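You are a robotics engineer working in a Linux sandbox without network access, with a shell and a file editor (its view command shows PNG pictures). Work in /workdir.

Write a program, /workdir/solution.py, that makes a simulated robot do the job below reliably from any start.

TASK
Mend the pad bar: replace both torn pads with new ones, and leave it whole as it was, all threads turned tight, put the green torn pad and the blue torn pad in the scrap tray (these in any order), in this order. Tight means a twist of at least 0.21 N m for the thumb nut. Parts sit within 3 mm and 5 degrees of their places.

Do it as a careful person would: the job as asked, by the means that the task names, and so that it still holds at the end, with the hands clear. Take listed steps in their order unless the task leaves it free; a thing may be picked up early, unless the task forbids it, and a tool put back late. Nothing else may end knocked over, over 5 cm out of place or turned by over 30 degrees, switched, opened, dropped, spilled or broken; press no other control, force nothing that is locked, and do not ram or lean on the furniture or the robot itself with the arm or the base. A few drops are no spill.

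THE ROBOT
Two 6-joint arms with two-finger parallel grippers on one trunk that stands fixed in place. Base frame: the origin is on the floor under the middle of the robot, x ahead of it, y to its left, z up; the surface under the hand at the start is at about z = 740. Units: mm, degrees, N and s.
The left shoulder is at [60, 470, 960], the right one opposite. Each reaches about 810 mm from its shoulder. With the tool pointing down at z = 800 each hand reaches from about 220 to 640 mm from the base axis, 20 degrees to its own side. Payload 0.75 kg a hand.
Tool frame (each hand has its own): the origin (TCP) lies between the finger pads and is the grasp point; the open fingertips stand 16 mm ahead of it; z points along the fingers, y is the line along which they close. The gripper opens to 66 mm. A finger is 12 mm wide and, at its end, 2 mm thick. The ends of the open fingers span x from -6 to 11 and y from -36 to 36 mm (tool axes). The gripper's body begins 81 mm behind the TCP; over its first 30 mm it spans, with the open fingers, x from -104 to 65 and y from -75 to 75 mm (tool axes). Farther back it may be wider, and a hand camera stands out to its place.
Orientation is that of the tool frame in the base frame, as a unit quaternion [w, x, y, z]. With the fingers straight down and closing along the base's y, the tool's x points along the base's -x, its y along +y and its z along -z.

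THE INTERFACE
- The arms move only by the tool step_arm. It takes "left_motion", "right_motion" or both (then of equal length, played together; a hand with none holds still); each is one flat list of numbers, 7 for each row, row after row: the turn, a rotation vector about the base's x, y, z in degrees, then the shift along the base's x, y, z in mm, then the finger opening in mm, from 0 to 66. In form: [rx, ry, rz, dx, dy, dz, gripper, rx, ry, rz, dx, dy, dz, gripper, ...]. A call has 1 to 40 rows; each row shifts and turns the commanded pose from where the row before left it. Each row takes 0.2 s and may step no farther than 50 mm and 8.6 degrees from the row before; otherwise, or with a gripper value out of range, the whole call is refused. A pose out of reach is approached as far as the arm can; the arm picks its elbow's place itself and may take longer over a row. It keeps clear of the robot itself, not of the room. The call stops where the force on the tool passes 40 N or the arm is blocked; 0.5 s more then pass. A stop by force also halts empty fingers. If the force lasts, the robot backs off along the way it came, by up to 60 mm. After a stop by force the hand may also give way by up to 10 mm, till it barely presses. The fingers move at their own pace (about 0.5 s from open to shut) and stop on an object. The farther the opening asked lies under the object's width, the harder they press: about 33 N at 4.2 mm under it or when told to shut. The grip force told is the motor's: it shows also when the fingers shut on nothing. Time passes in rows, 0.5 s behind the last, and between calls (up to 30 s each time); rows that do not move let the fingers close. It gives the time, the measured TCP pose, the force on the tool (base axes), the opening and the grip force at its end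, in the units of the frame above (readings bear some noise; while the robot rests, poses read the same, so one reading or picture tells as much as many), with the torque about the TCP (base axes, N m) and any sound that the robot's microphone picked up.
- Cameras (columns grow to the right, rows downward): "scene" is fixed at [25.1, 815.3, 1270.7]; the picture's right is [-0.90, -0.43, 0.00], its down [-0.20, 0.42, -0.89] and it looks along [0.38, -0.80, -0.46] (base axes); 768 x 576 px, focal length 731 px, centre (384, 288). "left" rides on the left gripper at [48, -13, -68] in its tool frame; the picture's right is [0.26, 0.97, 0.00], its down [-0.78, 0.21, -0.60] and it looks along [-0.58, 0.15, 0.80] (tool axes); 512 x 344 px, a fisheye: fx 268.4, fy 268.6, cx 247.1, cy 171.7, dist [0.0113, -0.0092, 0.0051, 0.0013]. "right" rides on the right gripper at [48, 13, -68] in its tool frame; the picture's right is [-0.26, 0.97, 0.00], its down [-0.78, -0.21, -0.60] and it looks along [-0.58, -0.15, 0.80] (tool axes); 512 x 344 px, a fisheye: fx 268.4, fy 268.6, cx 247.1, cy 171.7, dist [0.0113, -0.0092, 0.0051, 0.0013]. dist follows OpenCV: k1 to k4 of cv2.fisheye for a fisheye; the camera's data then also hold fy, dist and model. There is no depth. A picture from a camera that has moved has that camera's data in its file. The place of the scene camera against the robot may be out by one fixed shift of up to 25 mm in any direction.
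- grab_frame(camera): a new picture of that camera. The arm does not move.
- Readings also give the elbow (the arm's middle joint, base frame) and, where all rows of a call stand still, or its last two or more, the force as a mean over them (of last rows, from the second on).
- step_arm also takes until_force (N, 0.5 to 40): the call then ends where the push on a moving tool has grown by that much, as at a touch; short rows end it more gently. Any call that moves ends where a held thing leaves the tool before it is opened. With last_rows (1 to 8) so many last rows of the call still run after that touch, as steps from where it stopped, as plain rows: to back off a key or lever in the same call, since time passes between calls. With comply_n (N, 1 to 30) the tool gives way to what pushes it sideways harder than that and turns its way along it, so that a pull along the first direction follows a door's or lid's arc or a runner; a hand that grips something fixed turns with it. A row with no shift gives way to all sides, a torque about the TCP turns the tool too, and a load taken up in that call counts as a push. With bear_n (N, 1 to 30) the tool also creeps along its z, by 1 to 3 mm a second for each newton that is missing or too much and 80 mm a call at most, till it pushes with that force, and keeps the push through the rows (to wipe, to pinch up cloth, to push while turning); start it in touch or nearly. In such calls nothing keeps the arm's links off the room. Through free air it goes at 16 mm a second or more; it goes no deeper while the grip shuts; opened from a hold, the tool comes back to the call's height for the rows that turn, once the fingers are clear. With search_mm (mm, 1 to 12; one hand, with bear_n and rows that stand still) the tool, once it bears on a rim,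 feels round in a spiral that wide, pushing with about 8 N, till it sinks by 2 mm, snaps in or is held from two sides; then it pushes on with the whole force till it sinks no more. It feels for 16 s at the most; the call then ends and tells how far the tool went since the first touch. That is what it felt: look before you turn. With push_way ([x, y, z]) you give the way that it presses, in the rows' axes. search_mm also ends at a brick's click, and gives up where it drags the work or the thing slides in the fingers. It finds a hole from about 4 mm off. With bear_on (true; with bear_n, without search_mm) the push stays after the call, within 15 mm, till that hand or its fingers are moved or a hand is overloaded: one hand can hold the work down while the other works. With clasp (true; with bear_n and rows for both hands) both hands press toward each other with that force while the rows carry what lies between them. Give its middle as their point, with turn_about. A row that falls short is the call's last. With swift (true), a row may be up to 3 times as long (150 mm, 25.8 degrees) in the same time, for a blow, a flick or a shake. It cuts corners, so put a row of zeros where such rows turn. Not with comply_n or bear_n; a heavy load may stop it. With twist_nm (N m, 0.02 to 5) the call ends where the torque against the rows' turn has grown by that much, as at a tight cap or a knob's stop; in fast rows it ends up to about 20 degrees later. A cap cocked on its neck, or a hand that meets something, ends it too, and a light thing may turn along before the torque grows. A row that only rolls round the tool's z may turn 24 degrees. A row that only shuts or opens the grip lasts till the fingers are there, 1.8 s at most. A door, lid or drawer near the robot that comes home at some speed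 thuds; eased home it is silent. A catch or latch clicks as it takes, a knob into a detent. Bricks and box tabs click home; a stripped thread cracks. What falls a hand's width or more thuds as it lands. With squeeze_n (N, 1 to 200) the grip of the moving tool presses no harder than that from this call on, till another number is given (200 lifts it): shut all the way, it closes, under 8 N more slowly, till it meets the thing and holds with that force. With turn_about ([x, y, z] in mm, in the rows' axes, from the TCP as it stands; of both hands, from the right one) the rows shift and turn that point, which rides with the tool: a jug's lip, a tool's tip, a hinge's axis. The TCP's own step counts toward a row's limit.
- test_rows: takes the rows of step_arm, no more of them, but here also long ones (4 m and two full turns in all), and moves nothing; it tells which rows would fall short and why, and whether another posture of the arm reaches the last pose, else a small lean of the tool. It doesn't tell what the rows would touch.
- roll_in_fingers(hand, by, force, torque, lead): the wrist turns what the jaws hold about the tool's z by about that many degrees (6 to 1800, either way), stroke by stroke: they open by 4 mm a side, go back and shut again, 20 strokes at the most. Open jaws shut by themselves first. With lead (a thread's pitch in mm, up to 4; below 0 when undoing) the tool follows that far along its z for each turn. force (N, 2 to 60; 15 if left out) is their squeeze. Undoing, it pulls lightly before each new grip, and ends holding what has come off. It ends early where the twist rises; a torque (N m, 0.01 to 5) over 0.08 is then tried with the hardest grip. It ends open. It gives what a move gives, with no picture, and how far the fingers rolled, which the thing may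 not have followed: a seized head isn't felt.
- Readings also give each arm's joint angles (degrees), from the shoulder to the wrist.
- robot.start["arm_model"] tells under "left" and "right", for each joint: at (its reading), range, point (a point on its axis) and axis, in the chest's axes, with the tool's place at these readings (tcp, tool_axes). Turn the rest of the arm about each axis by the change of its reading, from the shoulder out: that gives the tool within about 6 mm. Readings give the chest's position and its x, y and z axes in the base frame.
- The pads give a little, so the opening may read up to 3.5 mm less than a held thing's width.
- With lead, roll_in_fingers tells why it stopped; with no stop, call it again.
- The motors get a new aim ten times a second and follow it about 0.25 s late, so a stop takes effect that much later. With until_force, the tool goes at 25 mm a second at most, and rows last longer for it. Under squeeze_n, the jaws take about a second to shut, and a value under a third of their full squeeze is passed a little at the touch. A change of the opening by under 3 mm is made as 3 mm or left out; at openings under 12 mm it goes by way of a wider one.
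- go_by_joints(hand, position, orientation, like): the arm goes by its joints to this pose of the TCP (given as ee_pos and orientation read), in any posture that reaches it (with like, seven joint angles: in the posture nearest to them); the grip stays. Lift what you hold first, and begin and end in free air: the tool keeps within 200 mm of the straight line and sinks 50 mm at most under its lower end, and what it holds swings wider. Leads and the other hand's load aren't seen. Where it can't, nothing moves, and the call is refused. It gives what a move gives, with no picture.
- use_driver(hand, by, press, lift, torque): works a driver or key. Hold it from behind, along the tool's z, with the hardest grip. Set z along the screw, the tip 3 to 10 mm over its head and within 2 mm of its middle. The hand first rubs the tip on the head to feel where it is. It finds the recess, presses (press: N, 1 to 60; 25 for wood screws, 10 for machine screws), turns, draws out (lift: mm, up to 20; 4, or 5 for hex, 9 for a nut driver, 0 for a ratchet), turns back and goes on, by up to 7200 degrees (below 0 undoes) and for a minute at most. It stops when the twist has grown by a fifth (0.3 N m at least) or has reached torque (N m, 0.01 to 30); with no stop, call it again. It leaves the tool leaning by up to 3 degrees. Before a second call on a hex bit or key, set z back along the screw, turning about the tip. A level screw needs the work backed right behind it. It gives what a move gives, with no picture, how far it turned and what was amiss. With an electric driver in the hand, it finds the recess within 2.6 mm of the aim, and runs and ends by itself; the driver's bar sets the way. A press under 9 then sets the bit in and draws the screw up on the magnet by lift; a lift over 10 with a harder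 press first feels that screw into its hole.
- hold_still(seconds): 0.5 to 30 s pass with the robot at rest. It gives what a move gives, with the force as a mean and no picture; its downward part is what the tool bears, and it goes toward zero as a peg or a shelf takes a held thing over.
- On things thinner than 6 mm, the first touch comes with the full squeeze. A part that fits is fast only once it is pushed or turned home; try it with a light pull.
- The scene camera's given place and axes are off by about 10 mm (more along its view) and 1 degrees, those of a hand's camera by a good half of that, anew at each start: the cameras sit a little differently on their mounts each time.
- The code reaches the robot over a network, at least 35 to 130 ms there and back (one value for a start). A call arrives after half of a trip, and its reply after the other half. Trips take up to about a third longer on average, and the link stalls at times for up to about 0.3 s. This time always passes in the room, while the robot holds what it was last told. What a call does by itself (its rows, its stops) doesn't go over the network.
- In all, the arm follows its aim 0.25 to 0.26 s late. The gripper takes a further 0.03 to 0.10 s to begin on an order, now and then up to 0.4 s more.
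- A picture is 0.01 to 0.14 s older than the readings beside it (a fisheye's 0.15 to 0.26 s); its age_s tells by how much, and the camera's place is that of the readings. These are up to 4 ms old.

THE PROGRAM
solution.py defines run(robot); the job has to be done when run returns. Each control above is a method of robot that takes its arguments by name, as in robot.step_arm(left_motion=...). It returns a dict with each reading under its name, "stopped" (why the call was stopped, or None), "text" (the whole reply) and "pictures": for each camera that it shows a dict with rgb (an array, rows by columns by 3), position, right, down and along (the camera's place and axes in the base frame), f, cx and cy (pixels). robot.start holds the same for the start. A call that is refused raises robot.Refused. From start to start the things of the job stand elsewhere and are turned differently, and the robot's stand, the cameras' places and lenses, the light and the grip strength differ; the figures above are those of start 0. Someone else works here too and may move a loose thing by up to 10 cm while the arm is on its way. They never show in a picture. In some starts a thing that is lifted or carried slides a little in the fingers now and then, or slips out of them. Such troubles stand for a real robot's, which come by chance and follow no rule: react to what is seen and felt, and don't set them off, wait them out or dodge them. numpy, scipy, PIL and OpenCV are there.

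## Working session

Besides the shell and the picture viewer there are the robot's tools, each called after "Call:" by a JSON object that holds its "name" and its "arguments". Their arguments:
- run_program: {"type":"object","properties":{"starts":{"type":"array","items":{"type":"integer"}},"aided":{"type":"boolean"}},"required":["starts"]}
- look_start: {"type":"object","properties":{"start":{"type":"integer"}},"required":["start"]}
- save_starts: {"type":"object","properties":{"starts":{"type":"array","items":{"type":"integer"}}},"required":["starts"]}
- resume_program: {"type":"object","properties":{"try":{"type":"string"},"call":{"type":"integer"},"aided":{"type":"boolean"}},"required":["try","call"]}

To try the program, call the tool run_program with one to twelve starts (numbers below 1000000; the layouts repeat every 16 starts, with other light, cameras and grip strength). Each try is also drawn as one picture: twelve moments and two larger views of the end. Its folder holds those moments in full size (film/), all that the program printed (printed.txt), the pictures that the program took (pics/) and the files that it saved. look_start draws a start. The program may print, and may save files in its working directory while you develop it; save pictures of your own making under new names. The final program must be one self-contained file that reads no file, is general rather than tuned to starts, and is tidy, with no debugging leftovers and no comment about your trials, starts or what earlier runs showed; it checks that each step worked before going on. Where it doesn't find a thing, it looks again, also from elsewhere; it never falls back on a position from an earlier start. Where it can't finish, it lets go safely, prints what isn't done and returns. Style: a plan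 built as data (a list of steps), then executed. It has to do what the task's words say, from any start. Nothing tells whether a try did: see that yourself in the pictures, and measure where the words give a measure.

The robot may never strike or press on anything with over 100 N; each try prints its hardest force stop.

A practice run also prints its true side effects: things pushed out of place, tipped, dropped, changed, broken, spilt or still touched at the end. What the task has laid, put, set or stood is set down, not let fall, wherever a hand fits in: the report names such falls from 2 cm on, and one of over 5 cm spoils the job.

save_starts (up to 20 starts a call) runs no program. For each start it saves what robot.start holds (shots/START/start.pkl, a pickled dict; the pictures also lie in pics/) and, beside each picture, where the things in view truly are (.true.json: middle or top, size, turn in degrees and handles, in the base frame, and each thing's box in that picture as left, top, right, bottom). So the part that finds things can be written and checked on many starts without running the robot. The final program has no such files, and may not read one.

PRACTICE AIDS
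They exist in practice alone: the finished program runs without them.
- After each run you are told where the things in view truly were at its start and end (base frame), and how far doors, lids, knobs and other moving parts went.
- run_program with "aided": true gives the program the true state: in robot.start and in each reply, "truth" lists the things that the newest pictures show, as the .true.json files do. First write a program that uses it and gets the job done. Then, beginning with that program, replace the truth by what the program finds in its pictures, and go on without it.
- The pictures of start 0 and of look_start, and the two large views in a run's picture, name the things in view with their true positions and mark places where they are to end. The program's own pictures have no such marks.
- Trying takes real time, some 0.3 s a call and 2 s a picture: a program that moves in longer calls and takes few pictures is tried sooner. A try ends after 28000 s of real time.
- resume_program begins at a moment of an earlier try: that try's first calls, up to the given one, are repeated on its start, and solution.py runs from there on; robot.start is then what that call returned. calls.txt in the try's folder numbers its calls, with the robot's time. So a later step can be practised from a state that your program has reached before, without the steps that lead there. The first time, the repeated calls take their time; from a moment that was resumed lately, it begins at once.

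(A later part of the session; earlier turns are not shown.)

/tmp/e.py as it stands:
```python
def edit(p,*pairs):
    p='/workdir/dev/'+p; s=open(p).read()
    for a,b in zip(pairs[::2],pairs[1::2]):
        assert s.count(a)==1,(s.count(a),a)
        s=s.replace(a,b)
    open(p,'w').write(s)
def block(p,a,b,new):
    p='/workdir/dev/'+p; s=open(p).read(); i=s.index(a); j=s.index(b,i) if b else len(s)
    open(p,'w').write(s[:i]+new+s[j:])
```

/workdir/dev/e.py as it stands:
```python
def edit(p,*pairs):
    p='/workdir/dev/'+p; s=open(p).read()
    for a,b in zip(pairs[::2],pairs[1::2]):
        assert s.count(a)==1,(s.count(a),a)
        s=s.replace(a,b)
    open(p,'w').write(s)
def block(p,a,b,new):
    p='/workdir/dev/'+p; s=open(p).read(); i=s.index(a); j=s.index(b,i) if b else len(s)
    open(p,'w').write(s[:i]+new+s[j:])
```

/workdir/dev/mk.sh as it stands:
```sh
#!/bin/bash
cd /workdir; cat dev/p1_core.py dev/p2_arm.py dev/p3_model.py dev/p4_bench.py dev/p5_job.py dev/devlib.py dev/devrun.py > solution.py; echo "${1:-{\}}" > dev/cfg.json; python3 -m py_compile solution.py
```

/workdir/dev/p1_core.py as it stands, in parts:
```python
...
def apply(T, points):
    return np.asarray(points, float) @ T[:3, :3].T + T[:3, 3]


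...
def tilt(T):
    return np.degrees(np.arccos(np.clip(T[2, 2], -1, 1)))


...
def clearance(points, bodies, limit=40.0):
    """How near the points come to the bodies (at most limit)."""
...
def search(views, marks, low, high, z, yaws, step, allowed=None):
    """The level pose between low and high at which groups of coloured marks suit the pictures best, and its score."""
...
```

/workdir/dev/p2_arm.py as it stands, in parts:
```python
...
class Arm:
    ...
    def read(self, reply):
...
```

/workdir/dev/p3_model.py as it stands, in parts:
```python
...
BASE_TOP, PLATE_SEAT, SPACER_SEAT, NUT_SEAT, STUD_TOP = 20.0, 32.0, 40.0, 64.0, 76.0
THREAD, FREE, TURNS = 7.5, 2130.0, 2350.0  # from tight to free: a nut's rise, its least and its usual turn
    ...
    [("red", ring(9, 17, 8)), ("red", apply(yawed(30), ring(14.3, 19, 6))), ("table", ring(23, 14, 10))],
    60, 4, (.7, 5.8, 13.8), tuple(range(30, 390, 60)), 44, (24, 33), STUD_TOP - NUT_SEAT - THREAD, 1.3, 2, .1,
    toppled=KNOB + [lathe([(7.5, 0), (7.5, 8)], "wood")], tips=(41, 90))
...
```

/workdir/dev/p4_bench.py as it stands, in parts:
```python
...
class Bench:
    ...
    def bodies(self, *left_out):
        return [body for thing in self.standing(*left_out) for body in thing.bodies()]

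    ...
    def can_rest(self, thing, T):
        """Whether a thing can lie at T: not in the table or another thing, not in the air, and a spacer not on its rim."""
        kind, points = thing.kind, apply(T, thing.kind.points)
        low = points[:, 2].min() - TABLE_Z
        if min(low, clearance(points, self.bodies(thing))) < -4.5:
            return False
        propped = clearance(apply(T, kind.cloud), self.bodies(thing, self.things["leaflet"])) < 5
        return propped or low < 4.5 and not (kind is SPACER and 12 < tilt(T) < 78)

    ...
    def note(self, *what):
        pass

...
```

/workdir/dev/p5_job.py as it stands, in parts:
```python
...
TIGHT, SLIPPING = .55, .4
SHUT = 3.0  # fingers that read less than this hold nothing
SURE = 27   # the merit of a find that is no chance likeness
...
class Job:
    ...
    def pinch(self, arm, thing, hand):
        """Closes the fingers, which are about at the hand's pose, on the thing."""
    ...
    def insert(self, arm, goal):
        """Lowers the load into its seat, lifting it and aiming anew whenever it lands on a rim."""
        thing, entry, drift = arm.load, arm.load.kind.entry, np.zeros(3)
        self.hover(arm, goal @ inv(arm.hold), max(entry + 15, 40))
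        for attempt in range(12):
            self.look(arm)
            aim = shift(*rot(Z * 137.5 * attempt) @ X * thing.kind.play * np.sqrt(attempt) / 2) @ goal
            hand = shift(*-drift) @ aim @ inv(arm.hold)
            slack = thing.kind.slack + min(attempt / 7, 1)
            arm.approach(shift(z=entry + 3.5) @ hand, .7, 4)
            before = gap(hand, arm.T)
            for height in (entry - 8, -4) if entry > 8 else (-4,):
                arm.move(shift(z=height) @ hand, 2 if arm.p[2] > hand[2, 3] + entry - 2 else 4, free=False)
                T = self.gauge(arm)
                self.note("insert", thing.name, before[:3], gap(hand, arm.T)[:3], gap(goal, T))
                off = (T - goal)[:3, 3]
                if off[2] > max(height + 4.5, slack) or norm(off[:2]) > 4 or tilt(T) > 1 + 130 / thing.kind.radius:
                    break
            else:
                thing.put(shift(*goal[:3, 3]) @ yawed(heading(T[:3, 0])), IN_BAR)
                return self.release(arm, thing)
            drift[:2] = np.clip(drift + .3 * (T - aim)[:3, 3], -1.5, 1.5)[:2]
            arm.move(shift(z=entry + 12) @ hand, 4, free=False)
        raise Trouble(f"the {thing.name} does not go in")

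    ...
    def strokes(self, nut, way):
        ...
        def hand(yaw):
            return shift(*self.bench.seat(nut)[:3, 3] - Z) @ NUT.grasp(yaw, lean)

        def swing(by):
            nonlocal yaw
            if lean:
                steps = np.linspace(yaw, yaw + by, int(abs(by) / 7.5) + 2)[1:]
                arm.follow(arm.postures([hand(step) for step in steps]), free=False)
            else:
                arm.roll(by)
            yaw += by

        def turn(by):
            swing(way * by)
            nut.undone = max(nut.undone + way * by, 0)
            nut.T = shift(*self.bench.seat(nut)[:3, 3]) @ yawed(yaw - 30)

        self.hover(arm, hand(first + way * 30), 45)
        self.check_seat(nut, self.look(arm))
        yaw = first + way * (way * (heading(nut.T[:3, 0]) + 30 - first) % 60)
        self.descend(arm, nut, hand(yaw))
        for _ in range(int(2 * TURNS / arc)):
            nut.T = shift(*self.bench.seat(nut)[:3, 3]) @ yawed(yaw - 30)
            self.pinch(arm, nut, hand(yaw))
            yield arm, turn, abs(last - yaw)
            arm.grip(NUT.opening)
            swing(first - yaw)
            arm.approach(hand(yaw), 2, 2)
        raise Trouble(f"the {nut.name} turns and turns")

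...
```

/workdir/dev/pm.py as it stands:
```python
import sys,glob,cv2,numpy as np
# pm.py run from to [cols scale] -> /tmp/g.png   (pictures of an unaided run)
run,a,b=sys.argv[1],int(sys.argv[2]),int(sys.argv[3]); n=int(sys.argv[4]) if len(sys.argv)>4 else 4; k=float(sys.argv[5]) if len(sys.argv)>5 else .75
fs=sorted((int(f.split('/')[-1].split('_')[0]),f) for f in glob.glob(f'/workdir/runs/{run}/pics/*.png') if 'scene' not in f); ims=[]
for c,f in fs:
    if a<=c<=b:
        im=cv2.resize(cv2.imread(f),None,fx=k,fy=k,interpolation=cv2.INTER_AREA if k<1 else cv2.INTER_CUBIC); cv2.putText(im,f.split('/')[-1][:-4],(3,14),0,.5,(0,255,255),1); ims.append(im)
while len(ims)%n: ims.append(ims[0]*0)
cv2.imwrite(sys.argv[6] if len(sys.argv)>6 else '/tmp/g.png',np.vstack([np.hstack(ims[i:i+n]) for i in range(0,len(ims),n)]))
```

View /tmp/g.png

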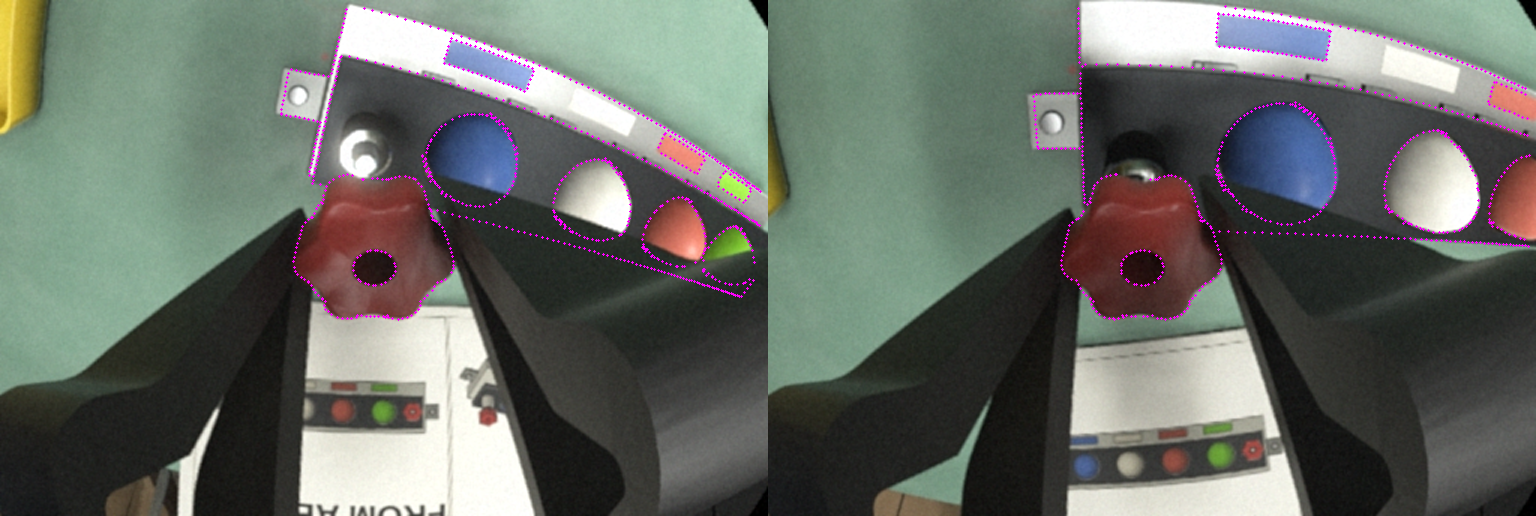

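```bash
cd /workdir; cat > dev/ns.py <<'E'
import glob,re,sys,numpy as np
np.set_printoptions(precision=1,suppress=True,linewidth=200)
arr=lambda l:[np.array(x.split(),float) for x in re.findall(r'\[([^\]]*)\]',l)]
rows=[]
for f in sorted(g for p in sys.argv[1:] for g in glob.glob(f'/workdir/runs/{p}*/log.txt')):
    L=open(f).read().split('\n')
    for i,l in enumerate(L):
        if re.search(r' insert \w+ nut',l):
            a=arr(l); nx=next((m for m in L[i+1:i+8] if ' seat ' in m or ' insert ' in m or 'TROUBLE' in m),'')
            rows.append((a[1][2],a[2][2],np.hypot(*a[2][:2]),arr(nx)[0][2] if ' seat ' in nx else np.nan,f.split('/')[-2],l.split()[0]))
for r in sorted(rows,key=lambda r:r[0]+r[1])[-32:]: print('%5.1f %5.1f lat %4.1f seat %4.1f %s %s'%r)
A=np.array([r[:4] for r in rows if r[3]==r[3]]); print(len(A),A.mean(0),A.std(0),A.min(0),A.max(0))
E
python3 dev/ns.py 04 05; for r in 053_start35 053_start40 053_start42; do echo $r; awk '/=====/{p=/start right/} p' runs/$r*/log.txt 2>/dev/null| grep "screw\|seat" | head -12 | cut -c1-150; done; ls runs | tail -60 | tr '\n' ' '
```

```text
  0.1  -0.5 lat  3.0 seat -0.8 042_start58 950
 -0.4   0.0 lat  0.9 seat -1.2 042_start48 523
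 -0.3  -0.1 lat  0.5 seat -0.5 044_start70 950
 -0.2   0.0 lat  0.3 seat -0.9 051_start98 677
 -0.2   0.0 lat  1.6 seat -0.8 050_start117 669
 -0.4   0.2 lat  0.7 seat -0.8 053_start44 482
  0.3  -0.3 lat  1.6 seat -0.3 042_start48 656
  0.1   0.1 lat  1.2 seat -1.1 051_start143 525
  0.7  -0.5 lat  0.6 seat -0.4 051_start101 501
 -0.1   0.3 lat  1.2 seat -0.3 053_start37 543
 -0.2   0.4 lat  0.4 seat -1.0 044_start76 483
  0.2   0.0 lat  0.7 seat -0.9 050_start125 856
  0.2   0.1 lat  0.4 seat -0.6 048_start96 613
  0.2   0.3 lat  0.3 seat -0.0 053_start32 740
  0.3   0.2 lat  0.6 seat -0.2 044_start67 671
  0.7  -0.1 lat  1.0 seat -0.1 052_start143 522
  0.5   0.6 lat  3.0 seat -2.5 051_start106 672
  0.6   0.6 lat  1.7 seat -0.2 044_start71 559
  0.3   1.4 lat  2.8 seat -0.6 048_start107 652
  1.2   1.2 lat  1.1 seat  0.8 044_start70 821
  1.4   1.3 lat  1.3 seat  nan 044_start70 814
  1.4   1.6 lat  1.9 seat  nan 044_start70 800
  3.7   2.9 lat  1.5 seat  nan 050_start126 623
  3.9   2.8 lat  5.0 seat  nan 051_start106 663
  3.2   3.7 lat  1.2 seat  nan 044_start69 605
  4.1   4.0 lat  0.9 seat  nan 044_start68 568
  4.3   4.0 lat  2.5 seat  nan 044_start69 615
  4.7   4.8 lat  3.5 seat  nan 044_start70 790
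  4.9   5.0 lat  1.4 seat  nan 044_start71 549
  5.2   5.2 lat  1.4 seat  nan 051_start131 640
  5.3   5.4 lat  3.1 seat  nan 050_start125 626
  6.1   6.4 lat  2.3 seat  nan 044_start70 807
85 [-0.6 -0.5  0.9 -1.1] [0.6 0.6 0.6 0.6] [-2.3 -2.3  0.  -2.8] [1.2 1.4 3.  0.8]
053_start35
053_start40
053_start42
050_start117 050_start124 050_start125 050_start126 051_start101 051_start104 051_start106 051_start108 051_start128 051_start129 051_start131 051_start134 051_start135 051_start139 051_start143 051_start98 052_start108 052_start124 052_start134 052_start143 053_start32 053_start34 053_start36 053_start37 053_start38 053_start39 053_start41 053_start44 054_start36 054_start38 054_start39 054_start48 054_start49 054_start50 054_start53 054_start56 054_start58 054_start61 055_start144 055_start145 055_start146 055_start147 055_start148 055_start149 055_start150 055_start151 055_start48 055_start61 056_start160 056_start161 056_start162 056_start163 056_start164 056_start165 056_start166 056_start167 056_start168 056_start169 056_start170 056_start171 
```

```bash
cd /workdir; for r in 051_start131 051_start106 051_start104 050_start125 053_start32; do echo $r; awk '/=====/{p=/start right/} p' runs/$r/log.txt | grep " screw\|seat" | head -9 | cut -c1-130; done; python3 - <<'E'
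import glob,re,numpy as np
np.set_printoptions(precision=1,suppress=True,linewidth=200)
arr=lambda l:[np.array(x.split(),float) for x in re.findall(r'\[([^\]]*)\]',l)]
for kind in('pad','plate','spacer','nut'):
    R=[]
    for f in glob.glob('/workdir/runs/05*/log.txt')+glob.glob('/workdir/runs/04[2-9]*/log.txt'):
        L=open(f).read().split('\n')
        for i,l in enumerate(L):
            if re.search(r' insert [\w ]*'+kind,l):
                nx=next((m for m in L[i+1:i+8] if ' seat ' in m or ' insert ' in m or 'TROUBLE' in m),'')
                if ' seat ' in nx: a=arr(l); R.append((np.hypot(*a[2][:2]),a[2][2]))
    R=np.array(R); print(kind,len(R),np.percentile(R,[5,50,90,97,100],axis=0).T)
E
```

```text
051_start131
 657  1101 seat right nut [ 0.74 -0.47 -1.37] 0.23
 664  1111 screw 2306.21 29.80 [ 0.4  -0.28 18.83] [0.   0.   0.   0.   0.   0.   0.   0.   0.   0.09 0.11 0.09]
 670  1119 screw 2246.21 29.80 [ 0.1   0.53 19.72] [0.   0.   0.   0.   0.   0.   0.09 0.11 0.09 0.14 0.13 0.11]
 678  1132 screw 2186.21 29.80 [ 0.3  -0.75 20.28] [0.   0.   0.   0.09 0.11 0.09 0.14 0.13 0.11 0.12 0.11 0.14]
 684  1140 screw 2126.21 29.80 [ 0.19 -0.44 19.75] [0.09 0.11 0.09 0.14 0.13 0.11 0.12 0.11 0.14 0.09 0.13 0.13]
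 690  1149 screw 2066.21 29.80 [ 0.5  -0.95 20.27] [0.14 0.13 0.11 0.12 0.11 0.14 0.09 0.13 0.13 0.1  0.12 0.17]
 696  1158 screw 2006.21 29.80 [ 0.59 -1.77 20.64] [0.12 0.11 0.14 0.09 0.13 0.13 0.1  0.12 0.17 0.11 0.13 0.1 ]
 702  1166 screw 1946.21 29.80 [ 0.62 -1.23 20.77] [0.09 0.13 0.13 0.1  0.12 0.17 0.11 0.13 0.1  0.1  0.13 0.15]
 708  1175 screw 1886.21 29.80 [ 0.31 -0.78 18.97] [0.1  0.12 0.17 0.11 0.13 0.1  0.1  0.13 0.15 0.08 0.06 0.11]
051_start106
 680  1137 seat right nut [ 1.67 -0.63 -1.71] 0.55
 687  1147 screw 2307.38 29.80 [-0.29  2.07 19.36] [ 0.    0.    0.    0.    0.    0.    0.    0.    0.   -0.05  0.17  0.09]
 694  1158 screw 2247.38 29.80 [-0.6   3.15 17.51] [ 0.    0.    0.    0.    0.    0.   -0.05  0.17  0.09  0.16 -0.08  0.1 ]
 700  1167 screw 2187.38 29.80 [-0.46  2.51 19.84] [ 0.    0.    0.   -0.05  0.17  0.09  0.16 -0.08  0.1  -0.02  0.05  0.11]
 706  1176 screw 2127.38 29.80 [-0.41  2.16 19.46] [-0.05  0.17  0.09  0.16 -0.08  0.1  -0.02  0.05  0.11  0.17  0.08  0.07]
 712  1185 screw 2067.38 29.80 [-0.48  2.05 19.47] [ 0.16 -0.08  0.1  -0.02  0.05  0.11  0.17  0.08  0.07  0.07  0.1   0.11]
 718  1193 screw 2007.38 29.80 [-0.63  2.59 19.61] [-0.02  0.05  0.11  0.17  0.08  0.07  0.07  0.1   0.11  0.1   0.01  0.08]
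 725  1204 screw 1947.38 29.40 [-0.53  3.08 16.92] [0.17 0.08 0.07 0.07 0.1  0.11 0.1  0.01 0.08 0.09 0.08 0.01]
 731  1213 screw 1887.38 29.40 [-0.4   2.76 20.24] [ 0.07  0.1   0.11  0.1   0.01  0.08  0.09  0.08  0.01  0.03 -0.    0.12]
051_start104
 696  1113 seat right nut [ 0.07  0.26 -1.33] 0.36
 703  1122 screw 2308.92 29.70 [-0.46  1.58 20.4 ] [0.   0.   0.   0.   0.   0.   0.   0.   0.   0.09 0.12 0.15]
 709  1131 screw 2248.92 29.70 [-0.34  1.26 20.66] [0.   0.   0.   0.   0.   0.   0.09 0.12 0.15 0.06 0.02 0.11]
 715  1139 screw 2188.92 29.70 [-0.45  1.1  20.54] [0.   0.   0.   0.09 0.12 0.15 0.06 0.02 0.11 0.04 0.09 0.09]
 721  1147 screw 2128.92 29.70 [-0.58  1.82 20.82] [0.09 0.12 0.15 0.06 0.02 0.11 0.04 0.09 0.09 0.02 0.02 0.15]
 727  1155 screw 2068.92 29.70 [-0.45  1.31 20.7 ] [0.06 0.02 0.11 0.04 0.09 0.09 0.02 0.02 0.15 0.05 0.16 0.12]
 733  1164 screw 2008.92 29.70 [-0.18  1.31 20.96] [0.04 0.09 0.09 0.02 0.02 0.15 0.05 0.16 0.12 0.13 0.16 0.15]
 739  1172 screw 1948.92 29.70 [-0.12  0.68 20.85] [0.02 0.02 0.15 0.05 0.16 0.12 0.13 0.16 0.15 0.11 0.09 0.08]
 745  1181 screw 1888.92 29.40 [-0.04 -0.24 19.82] [0.05 0.16 0.12 0.13 0.16 0.15 0.11 0.09 0.08 0.09 0.05 0.15]
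050_start125
 644  1064 seat right nut [ 0.14  0.41 -0.76] 0.28
 653  1078 screw 2305.35 29.40 [-0.66  0.36 18.71] [0.   0.   0.   0.   0.   0.   0.   0.   0.   0.06 0.07 0.07]
 659  1087 screw 2245.35 29.80 [ 0.33  0.29 19.79] [ 0.    0.    0.    0.    0.    0.    0.06  0.07  0.07  0.09  0.06 -0.  ]
 665  1096 screw 2185.35 29.80 [ 0.53  0.29 20.23] [ 0.    0.    0.    0.06  0.07  0.07  0.09  0.06 -0.    0.1   0.08  0.16]
 672  1106 screw 2125.35 29.40 [-0.99 -0.02 17.48] [ 0.06  0.07  0.07  0.09  0.06 -0.    0.1   0.08  0.16  0.05  0.06  0.12]
 678  1115 screw 2065.35 29.80 [ 1.04  0.58 20.49] [ 0.09  0.06 -0.    0.1   0.08  0.16  0.05  0.06  0.12  0.1   0.11  0.09]
 685  1125 screw 2005.35 29.40 [ 0.69  0.53 18.78] [0.1  0.08 0.16 0.05 0.06 0.12 0.1  0.11 0.09 0.11 0.11 0.14]
 691  1134 screw 1945.35 29.40 [ 1.13  0.67 20.06] [0.05 0.06 0.12 0.1  0.11 0.09 0.11 0.11 0.14 0.13 0.11 0.11]
 697  1143 screw 1885.35 29.40 [ 1.3   0.67 19.85] [0.1  0.11 0.09 0.11 0.11 0.14 0.13 0.11 0.11 0.05 0.07 0.12]
053_start32
 617  1026 seat right nut [-0.4  -0.19 -0.68] 0.42
 634  1043 screw 2091.56 29.90 [-0.7  -0.33 20.02] [0.16 0.13 0.12 0.13 0.18 0.11 0.12 0.09 0.16 0.12 0.17 0.1 ]
 652  1060 screw 1791.56 29.90 [-0.16 -0.57 20.69] [0.14 0.14 0.15 0.09 0.13 0.14 0.12 0.16 0.14 0.08 0.09 0.07]
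 670  1079 screw 1491.56 29.90 [-0.54 -0.56 20.36] [0.19 0.13 0.1  0.18 0.13 0.11 0.14 0.15 0.14 0.09 0.05 0.1 ]
 688  1097 screw 1191.56 29.90 [-0.94 -0.4  20.83] [0.09 0.1  0.14 0.17 0.17 0.2  0.09 0.1  0.09 0.1  0.14 0.13]
 707  1116 screw 891.56 29.50 [-1.13 -0.4  16.51] [0.16 0.14 0.14 0.11 0.07 0.09 0.08 0.12 0.13 0.11 0.1  0.15]
 716  1127 screw 771.56 29.50 [ 0.99  0.7  17.56] [0.09 0.09 0.14 0.08 0.18 0.13]
 721  1131 seat right nut [-0.    0.32 -1.09] 0.38
pad 147 [[ 0.3  0.9  1.7  2.1  2.8]
 [-1.3  0.5  1.1  1.4  1.9]]
plate 60 [[ 0.1  0.7  1.1  1.4  2.8]
 [-0.6  0.1  0.7  1.4  1.7]]
spacer 121 [[ 0.3  0.9  2.   2.5  2.8]
 [-2.4 -0.4  1.   1.9  3.7]]
nut 85 [[ 0.2  0.7  1.6  2.7  3. ]
 [-1.6 -0.4  0.2  0.6  1.4]]
```

```bash
cd /workdir; grep -n "press" dev/p*.py | cut -c1-140; for r in 170 168 165 167; do echo $r; grep grab runs/056_start$r/calls.txt | awk '{printf "%s ",$1}' | tr ' ' '\n' | awk '$1>450' | tr '\n' ' '; echo; done; ls runs/056_start170/pics/*.png | sed 's#.*/##;s/.png//' | sort -n | tail -75 | tr '\n' ' '
```

```text
dev/p1_core.py:1:from contextlib import suppress
dev/p2_arm.py:240:    def aim(self, q, way=0, press=0.0):
dev/p2_arm.py:241:        """The command that takes the joints to q, each moving its way, and presses down there with so many newtons."""
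dev/p2_arm.py:243:        borne = (self.load.kind.weight if self.load else 0) - press
dev/p2_arm.py:269:        """Sets the command where no joint is urged either way, so that the arm neither creeps nor presses."""
dev/p2_arm.py:289:    def follow(self, postures, free=True, press=0.0):
dev/p2_arm.py:296:            commands.append(self.aim(q, way, press))
dev/p5_job.py:134:            with suppress(NoWay):
dev/p6_run.py:8:                with suppress(Trouble):
170
455 465 468 475 480 483 486 493 496 506 509 516 521 526 535 538 546 551 560 563 570 573 580 583 589 594 597 605 608 613 616 621 624 627 635 638 645 648 653 658 666 669 675 678 683 688 698 701 708 713 716 905 908 916 919 926 931 934 1085 1088 1179 1357 1977 1980 1998 2001 2010 2013 2022 2027 2038 2041 2048 2053 2062 2065 2073 2078 2089 2092 2099 
168
451 458 463 472 475 482 487 490 498 501 508 513 516 524 527 534 537 542 545 553 556 563 566 571 574 583 586 593 596 601 604 613 616 623 628 631 805 808 816 819 824 829 832 982 985 1068 1071 1085 1088 1096 1099 1106 1111 1119 1122 1129 1134 1142 1145 1152 1157 1165 1168 1176 
165
459 462 469 472 477 480 489 492 498 503 506 614 619 627 630 635 640 643 807 813 892 898 920 936 939 949 952 959 964 974 977 984 987 995 998 1005 
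167
451 454 462 465 472 475 480 483 491 494 500 503 508 511 519 522 529 534 537 641 644 652 655 659 664 667 826 829 890 908 911 925 928 936 939 946 951 960 963 970 975 983 986 993 998 1007 1010 1017 
539_left 546_left 549_left 559_left 563_left 570_left 575_left 580_right 589_right 593_right 601_right 606_left 615_left 618_left 626_left 629_left 636_left 639_left 645_left 650_left 653_left 661_left 665_left 670_left 673_left 678_left 681_left 684_left 692_left 695_left 702_left 705_left 711_left 716_right 724_right 727_right 733_right 736_right 741_right 747_left 757_left 760_left 767_left 772_left 775_left 968_left 971_left 980_left 983_left 990_left 995_left 998_left 1151_left 1154_left 1246_left 1427_left 2053_left 2056_left 2074_left 2077_left 2087_left 2090_left 2099_left 2104_right 2115_right 2118_right 2125_right 2130_left 2139_left 2142_left 2150_left 2155_right 2166_right 2170_right 2177_right 
```

View /workdir/runs/056_start170/film.png

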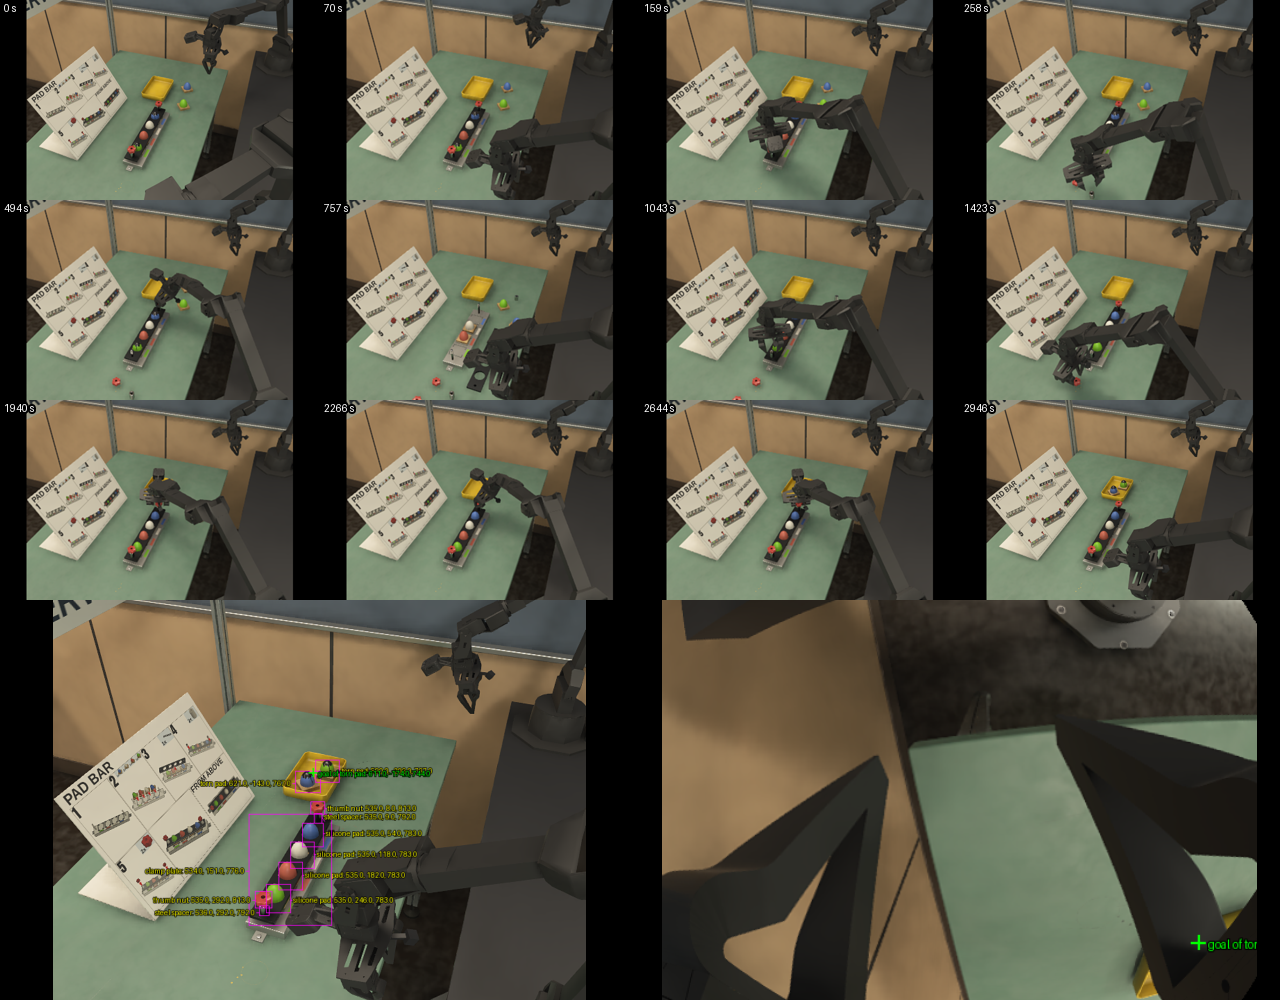

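```bash
cd /workdir; for r in 051_start106 051_start104 050_start125; do echo $r; awk '/=====/{p=/screw right/} p' runs/$r/log.txt | grep " screw\|seat\|TROUB" | tail -n +22 | head -26| cut -c1-150; done; sed -n 1180,1420p runs/056_start170/calls.txt | awk '{printf "%.1f ",$2-p;p=$2}'
```

```text
051_start106
051_start104
050_start125
1740.0 2.6 1.8 1.2 1.2 0.7 0.8 0.8 0.8 1.3 2.4 1.1 1.2 0.8 1.2 1.0 0.8 0.8 1.2 2.3 1.7 1.2 0.8 1.3 0.8 0.8 0.7 1.2 2.5 1.2 1.2 0.8 1.3 0.7 1.0 1.0 1.2 2.5 1.6 1.3 0.8 1.2 0.7 0.8 0.9 1.2 2.4 1.2 1.2 0.8 1.2 0.8 0.8 0.7 1.2 2.4 1.8 1.1 1.2 1.2 0.8 0.8 1.0 1.1 2.4 1.2 1.2 0.8 1.2 0.8 0.8 0.8 1.2 2.5 1.8 1.4 0.8 1.3 0.9 0.8 0.8 1.2 2.4 1.1 1.3 0.8 1.2 1.0 1.0 1.2 2.4 1.1 1.2 0.8 1.2 0.9 0.8 0.9 1.2 2.4 1.1 1.2 0.8 1.2 0.8 0.8 0.8 1.2 2.4 1.2 1.2 0.8 1.2 0.9 0.7 0.8 1.2 2.4 1.8 2.0 1.2 1.2 0.8 1.4 0.7 0.8 1.0 1.4 2.4 1.7 1.2 1.2 0.9 0.7 0.8 0.8 1.2 2.5 1.2 1.1 0.8 1.2 0.9 0.9 0.8 1.2 2.4 1.8 1.8 1.6 1.3 1.2 1.2 1.2 2.5 1.8 1.1 1.4 0.8 1.4 0.8 0.8 0.7 1.2 2.4 1.8 2.0 1.1 1.2 0.8 1.0 0.7 1.2 2.4 1.1 2.3 0.8 0.0 1.4 2.8 1.8 1.6 1.2 1.2 0.8 0.8 0.7 0.8 1.2 2.5 1.2 1.5 0.8 1.1 0.8 1.0 0.7 1.2 2.6 1.2 1.4 0.7 1.2 0.8 0.8 0.8 1.1 2.5 1.2 1.2 1.2 0.8 0.7 0.8 0.8 1.2 2.4 1.2 1.2 0.8 1.2 0.8 0.7 0.8 1.2 2.5 1.2 1.2 0.7 1.2 0.8 0.8 0.8 1.1 2.5 1.2 1.2 0.8 1.2 0.7 0.8 
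```

```bash
cd /workdir; cat dev/tq.py; for r in 044_start74 042_start58 048_start106 044_start72 053_start40 053_start36; do echo $r; ls runs/$r/log.txt 2>/dev/null && awk '/=====/{p=/screw right/} p' runs/$r/log.txt | grep " screw\|seat\|TROUB" | tail -n 14| cut -c1-150; done; grep -l "=====.*screw right" runs/0*/log.txt | awk -F'start|/log' '{n=$2%16; if(n==10||n==8) print}'
```

```text
import glob,re,sys,numpy as np
np.set_printoptions(precision=2,linewidth=200)
for d in sorted(sum((glob.glob('/workdir/runs/'+r) for r in sys.argv[1].split()),[])):
    steps={}; s=None
    for l in open(d+'/log.txt'):
        if '=====' in l: s=int(l.split()[3])
        if ' screw ' in l and '=====' not in l:
            m=re.match(r' *\d+ +\d+ screw (\S+) (\S+) \[.*?\] \[(.*)\]',l); steps.setdefault(s,[]).append((float(m[1]),float(m[2]),np.array(m[3].split(),float)))
    out=[]
    for s in (16,17,18):
        if s not in steps: continue
        r=steps[s]; early=np.concatenate([x[2] for x in r[:-1] if x[0]>260] or [[0]]); early=early[early!=0]; base=np.median(early) if len(early) else np.nan
        t=r[-1][2]; t=t[t!=0]
        out.append((f'b{base:.2f} u{r[-1][0]:3.0f} ' if s<18 else '')+' '.join('%02d'%(100*x) for x in t[-7:])+(' SLIP' if t[-1]<.55 else ''))
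    print(d[-12:].replace('_start','/'),' | '.join(f'{o:36s}' for o in out))
044_start74
042_start58
runs/042_start58/log.txt
1131  1716 screw 756.76 29.80 [-0.33  3.5  17.43] [0.04]
1137  1726 screw 696.76 29.80 [-0.4   3.53 18.16] [0.01 0.08 0.05]
1143  1735 screw 636.76 29.80 [-0.28  3.12 19.06] [0.05 0.04 0.08]
1149  1744 screw 576.76 29.80 [-0.01  2.65 19.16] [ 0.02 -0.05  0.1 ]
1155  1753 screw 516.76 29.80 [-0.49  2.17 19.87] [0.13 0.07 0.24]
1161  1762 screw 456.76 29.80 [-0.15  2.93 18.59] [0.08 0.13 0.15]
1167  1771 screw 396.76 29.80 [-0.18  3.06 18.84] [0.13 0.12 0.08]
1173  1780 screw 336.76 29.80 [-0.1   2.43 19.55] [0.11 0.16 0.1 ]
1179  1788 screw 276.76 29.60 [-0.08  3.03 19.2 ] [0.1  0.07 0.08]
1185  1797 screw 216.76 29.60 [-0.05  2.65 18.94] [0.22 0.18 0.18]
1192  1806 screw 156.76 29.60 [ 0.15  1.85 19.7 ] [0.19 0.32 0.22 0.54]
1198  1815 screw 96.76 29.60 [ 0.43  1.08 19.78] [0.22 0.26 0.48]
1204  1824 screw 36.76 29.60 [ 0.17  1.6  19.73] [0.21 0.28 0.56]
1209  1829 seat right nut [ 0.29  0.09 -0.65] 0.42
048_start106
runs/048_start106/log.txt
 162   280 seat right nut [ 0.08 -0.14 -0.02] 0.18
044_start72
runs/044_start72/log.txt
 161   263 seat right nut [-0.09  0.19  0.12] 0.67
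 338   579 TROUBLE the fingers did not close on the right nut
 344   586 TROUBLE the right nut is not in the bar
053_start40
053_start36
runs/053_start36/log.txt
 246   496 seat right nut [-0.11 -0.53 -0.73] 0.29
runs/036_start56/log.txt
runs/036_start58/log.txt
runs/040_start58/log.txt
runs/042_start58/log.txt
runs/044_start72/log.txt
runs/047_start88/log.txt
runs/047_start90/log.txt
runs/048_start106/log.txt
runs/051_start104/log.txt
runs/051_start106/log.txt
runs/054_start56/log.txt
runs/054_start58/log.txt
```

```bash
cd /workdir; python3 dev/pm.py 056_start163 714 802 5 .6
```

```text
(no output)
```

View /tmp/g.png

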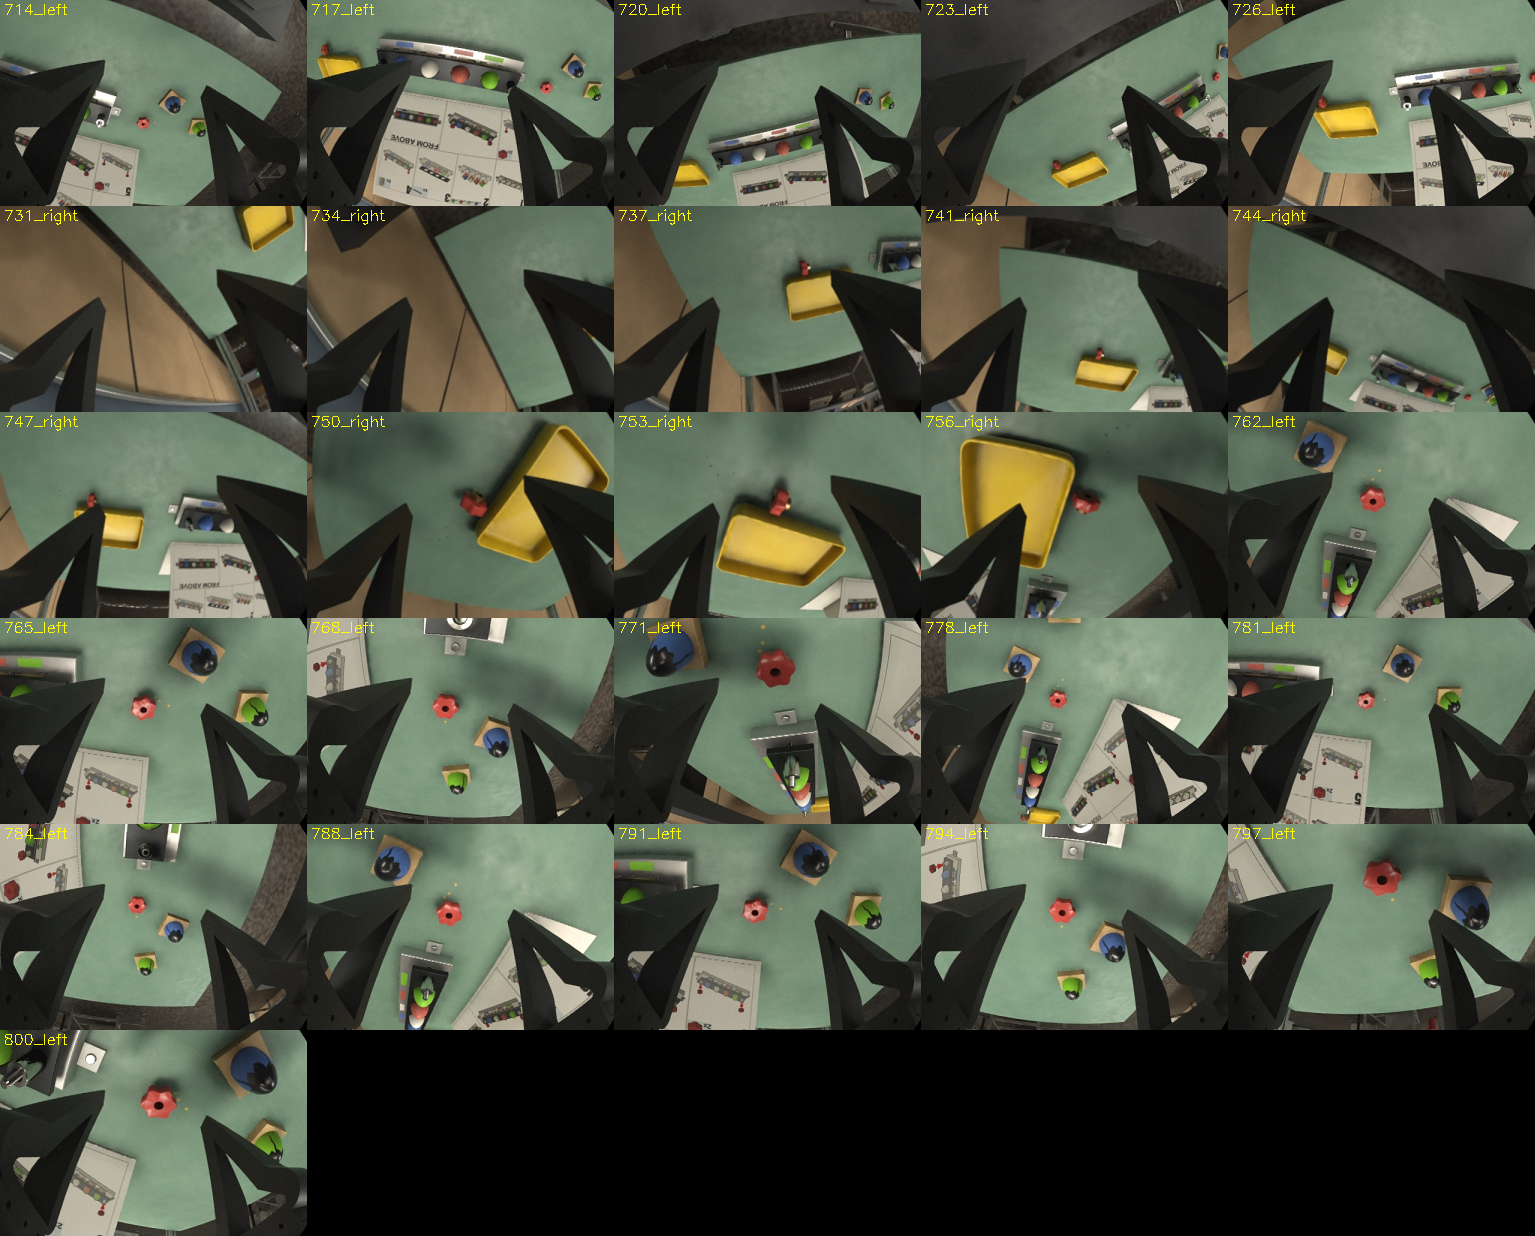

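```bash
cd /workdir; cat dev/d3.py; python3 - <<'E'
exec(open('dev/e.py').read())
edit('p4_bench.py','''        if min(low, clearance(points, self.bodies(thing))) < -4.5:
            return False
''','''        if min(low, clearance(points, others)) < -4.5 or clearance(apply(T, [Z * kind.height * .6]), others) < 0:
            return False
''','''        kind, points = thing.kind, apply(T, thing.kind.points)
        low =''','''        kind, points, others = thing.kind, apply(T, thing.kind.points), self.bodies(thing)
        low =''')
edit('p3_model.py','STUD_TOP - NUT_SEAT - THREAD, 1.3, 2, .1','STUD_TOP - NUT_SEAT - THREAD, 1.3, 1.1, .1')
edit('p5_job.py','norm(off[:2]) > 4 or tilt(T) > 1 + 130','norm(off[:2]) > 1.2 + slack or tilt(T) > 1 + 130',
'''        def swing(by):''','''        def swing(by, press=0.0):''',
'''for step in steps]), free=False)''','''for step in steps]), free=False, press=press)''',
'''            swing(way * by)
''','''            swing(way * by, PRESS)
''',
'''            self.pinch(arm, nut, hand(yaw))
            yield''','''            self.pinch(arm, nut, hand(yaw))
            self.note("pinched", arm.p - hand(yaw)[:3, 3])
            yield''',
'''SHUT = 3.0 ''','''PRESS = 2.0  # newtons that keep a leaning hand from lifting a nut off its stud while the thread does not hold it
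SHUT = 3.0 ''',
'''            nut.undone = max(nut.undone + way * by, 0)
''','''            self.note("   turned", arm.p - hand(yaw)[:3, 3])
            nut.undone = max(nut.undone + way * by, 0)
''')
E
python3 dev/d3.py nut 2>&1 | tail -40
```

```text
exec(open('/workdir/dev/dd.py').read().split("if __name__")[0])
rows=[]
for d,name,ns in drops():
    if sys.argv[1] in name and len(ns)==6:
        job,t,views,tr=load(d,name,ns); b=job.bench; rec=[]; b.note=lambda w,t,s,f: rec.append((f.found*f.share**2,'%.0f:%d/%.2f'%(s,f.found,f.share))); t0=time.time()
        T0=t.T; T1=(b.discover(t,views[:3],150)+[(0,None)])[0][1]; top=lambda:' '.join(list(dict.fromkeys(x[1] for x in sorted(rec)[::-1]))[:3]); r1=top(); rec.clear()
        e=lambda T:'None' if T is None else '%s tilt %.0f yaw %.0f'%(np.round(apply(T,Z*t.kind.height/2)-tr['c'],1),tilt(T),heading(T[:3,2]))
        t.T=shift(*(tr['c']-t.middle+3))@T0; m,T=(b.discover(t,views[3:],25)+[(0,None)])[0]
        print(d[-2:],name[:5],'true tilt',tr['tilt'],'z %.0f'%tr['c'][2],'|',e(T1),r1,'|',e(T),"merit %.0f"%m,top(),'%.1fs'%(time.time()-t0),flush=True)
        ims=[]; n=400 if name=='plate' else 130 if 'pad' in name else 80
        for v in views[3:]:
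            im=draw(v,t.bodies(T) if T is not None else [],b.bodies(t)+v.fingers(),2); ims.append(cv2.resize(cv2.getRectSubPix(im,(2*n,2*n),tuple(2*float(x) for x in v.pixel(tr['c']))),(160,160),interpolation=cv2.INTER_AREA))
        r=np.hstack(ims); cv2.putText(r,f"{d[-2:]} {tr['tilt']} z{tr['c'][2]:.0f}",(2,12),0,.45,(0,255,255),1); rows.append(r)
rows+=[rows[0]*0]*(-len(rows)%3); cv2.imwrite('/tmp/g.png',np.vstack([np.hstack(rows[i:i+3]) for i in range(0,len(rows),3)]))
87 left  true tilt 0 z 749 | [0.4 0.4 2.3] tilt 0 yaw -146 27:105/0.83 19:101/0.82 0:101/0.82 | [0.4 0.4 2.3] tilt 0 yaw -159 merit 119 0:136/0.82 0:136/0.81 0:133/0.81 30.2s
87 right true tilt 20 z 771 | [-0.4 -2.1 -4.3] tilt 0 yaw -102 0:90/0.69 0:90/0.68 180:79/0.51 | [-0.2  0.2  0.4] tilt 16 yaw -111 merit 93 23:145/0.80 11:142/0.78 18:145/0.76 32.8s
88 left  true tilt 0 z 749 | [ 2.  -0.4 -1.3] tilt 0 yaw -99 0:87/0.71 15:82/0.69 0:81/0.66 | [ 2.1 -0.7  0.8] tilt 0 yaw -148 merit 85 0:119/0.74 0:119/0.73 0:117/0.73 30.8s
88 right true tilt 90 z 756 | [ 2.7 -6.3 -0.4] tilt 90 yaw 116 90:43/0.61 90:40/0.62 90:42/0.57 | [ 0.4 -0.2 -0.8] tilt 89 yaw -63 merit 83 68:116/0.85 65:109/0.81 69:106/0.73 30.0s
90 left  true tilt 0 z 749 | [-0.1 -0.7  1. ] tilt 0 yaw 161 0:91/0.83 0:90/0.83 0:77/0.75 | [ 0.5 -0.6  1.3] tilt 0 yaw -167 merit 82 0:112/0.81 1:108/0.79 0:106/0.77 29.6s
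90 right true tilt 180 z 749 | [-0.8  0.6  0.4] tilt 180 yaw 154 0:46/0.78 180:58/0.67 0:48/0.73 | [-0.3 -0.2  1.3] tilt 180 yaw 103 merit 104 171:146/0.79 172:144/0.77 180:142/0.75 34.7s
91 left  true tilt 0 z 749 | [-0.8 -0.6  0.3] tilt 0 yaw -142 0:102/0.82 0:99/0.82 0:98/0.81 | [-0.4 -0.5  0.9] tilt 0 yaw 168 merit 163 0:148/0.92 0:144/0.89 0:140/0.88 31.2s
91 right true tilt 0 z 769 | [ 0.4 -0.5 -0.5] tilt 0 yaw -39 11:112/0.84 0:110/0.83 0:111/0.82 | [ 0.4 -0.3  0.6] tilt 0 yaw -33 merit 146 0:161/0.83 0:156/0.82 17:155/0.82 34.5s
94 left  true tilt 0 z 749 | [-0.   0.6  0.4] tilt 0 yaw 37 0:84/0.76 0:82/0.75 0:76/0.75 | [-0.1 -0.1  1.3] tilt 0 yaw 123 merit 98 0:117/0.80 0:112/0.78 0:107/0.76 31.9s
94 right true tilt 41 z 752 | [1.3 0.3 0.2] tilt 41 yaw -139 41:65/0.87 41:65/0.84 41:65/0.83 | [ 0.8  0.6 -0.2] tilt 41 yaw -138 merit 131 41:137/0.86 41:137/0.85 41:136/0.84 30.1s
95 left  true tilt 0 z 749 | [-0.5  0.4  0. ] tilt 0 yaw 2 0:105/0.87 0:102/0.83 0:100/0.81 | [-0.   0.4  0.7] tilt 0 yaw -180 merit 152 0:141/0.91 0:141/0.90 0:140/0.90 27.0s
95 right true tilt 0 z 769 | [-0.3 -0.6 -1.2] tilt 0 yaw -105 0:105/0.90 0:100/0.87 26:86/0.74 | [0.2 0.1 0.1] tilt 0 yaw 142 merit 87 0:115/0.76 0:116/0.76 0:105/0.70 24.8s
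```

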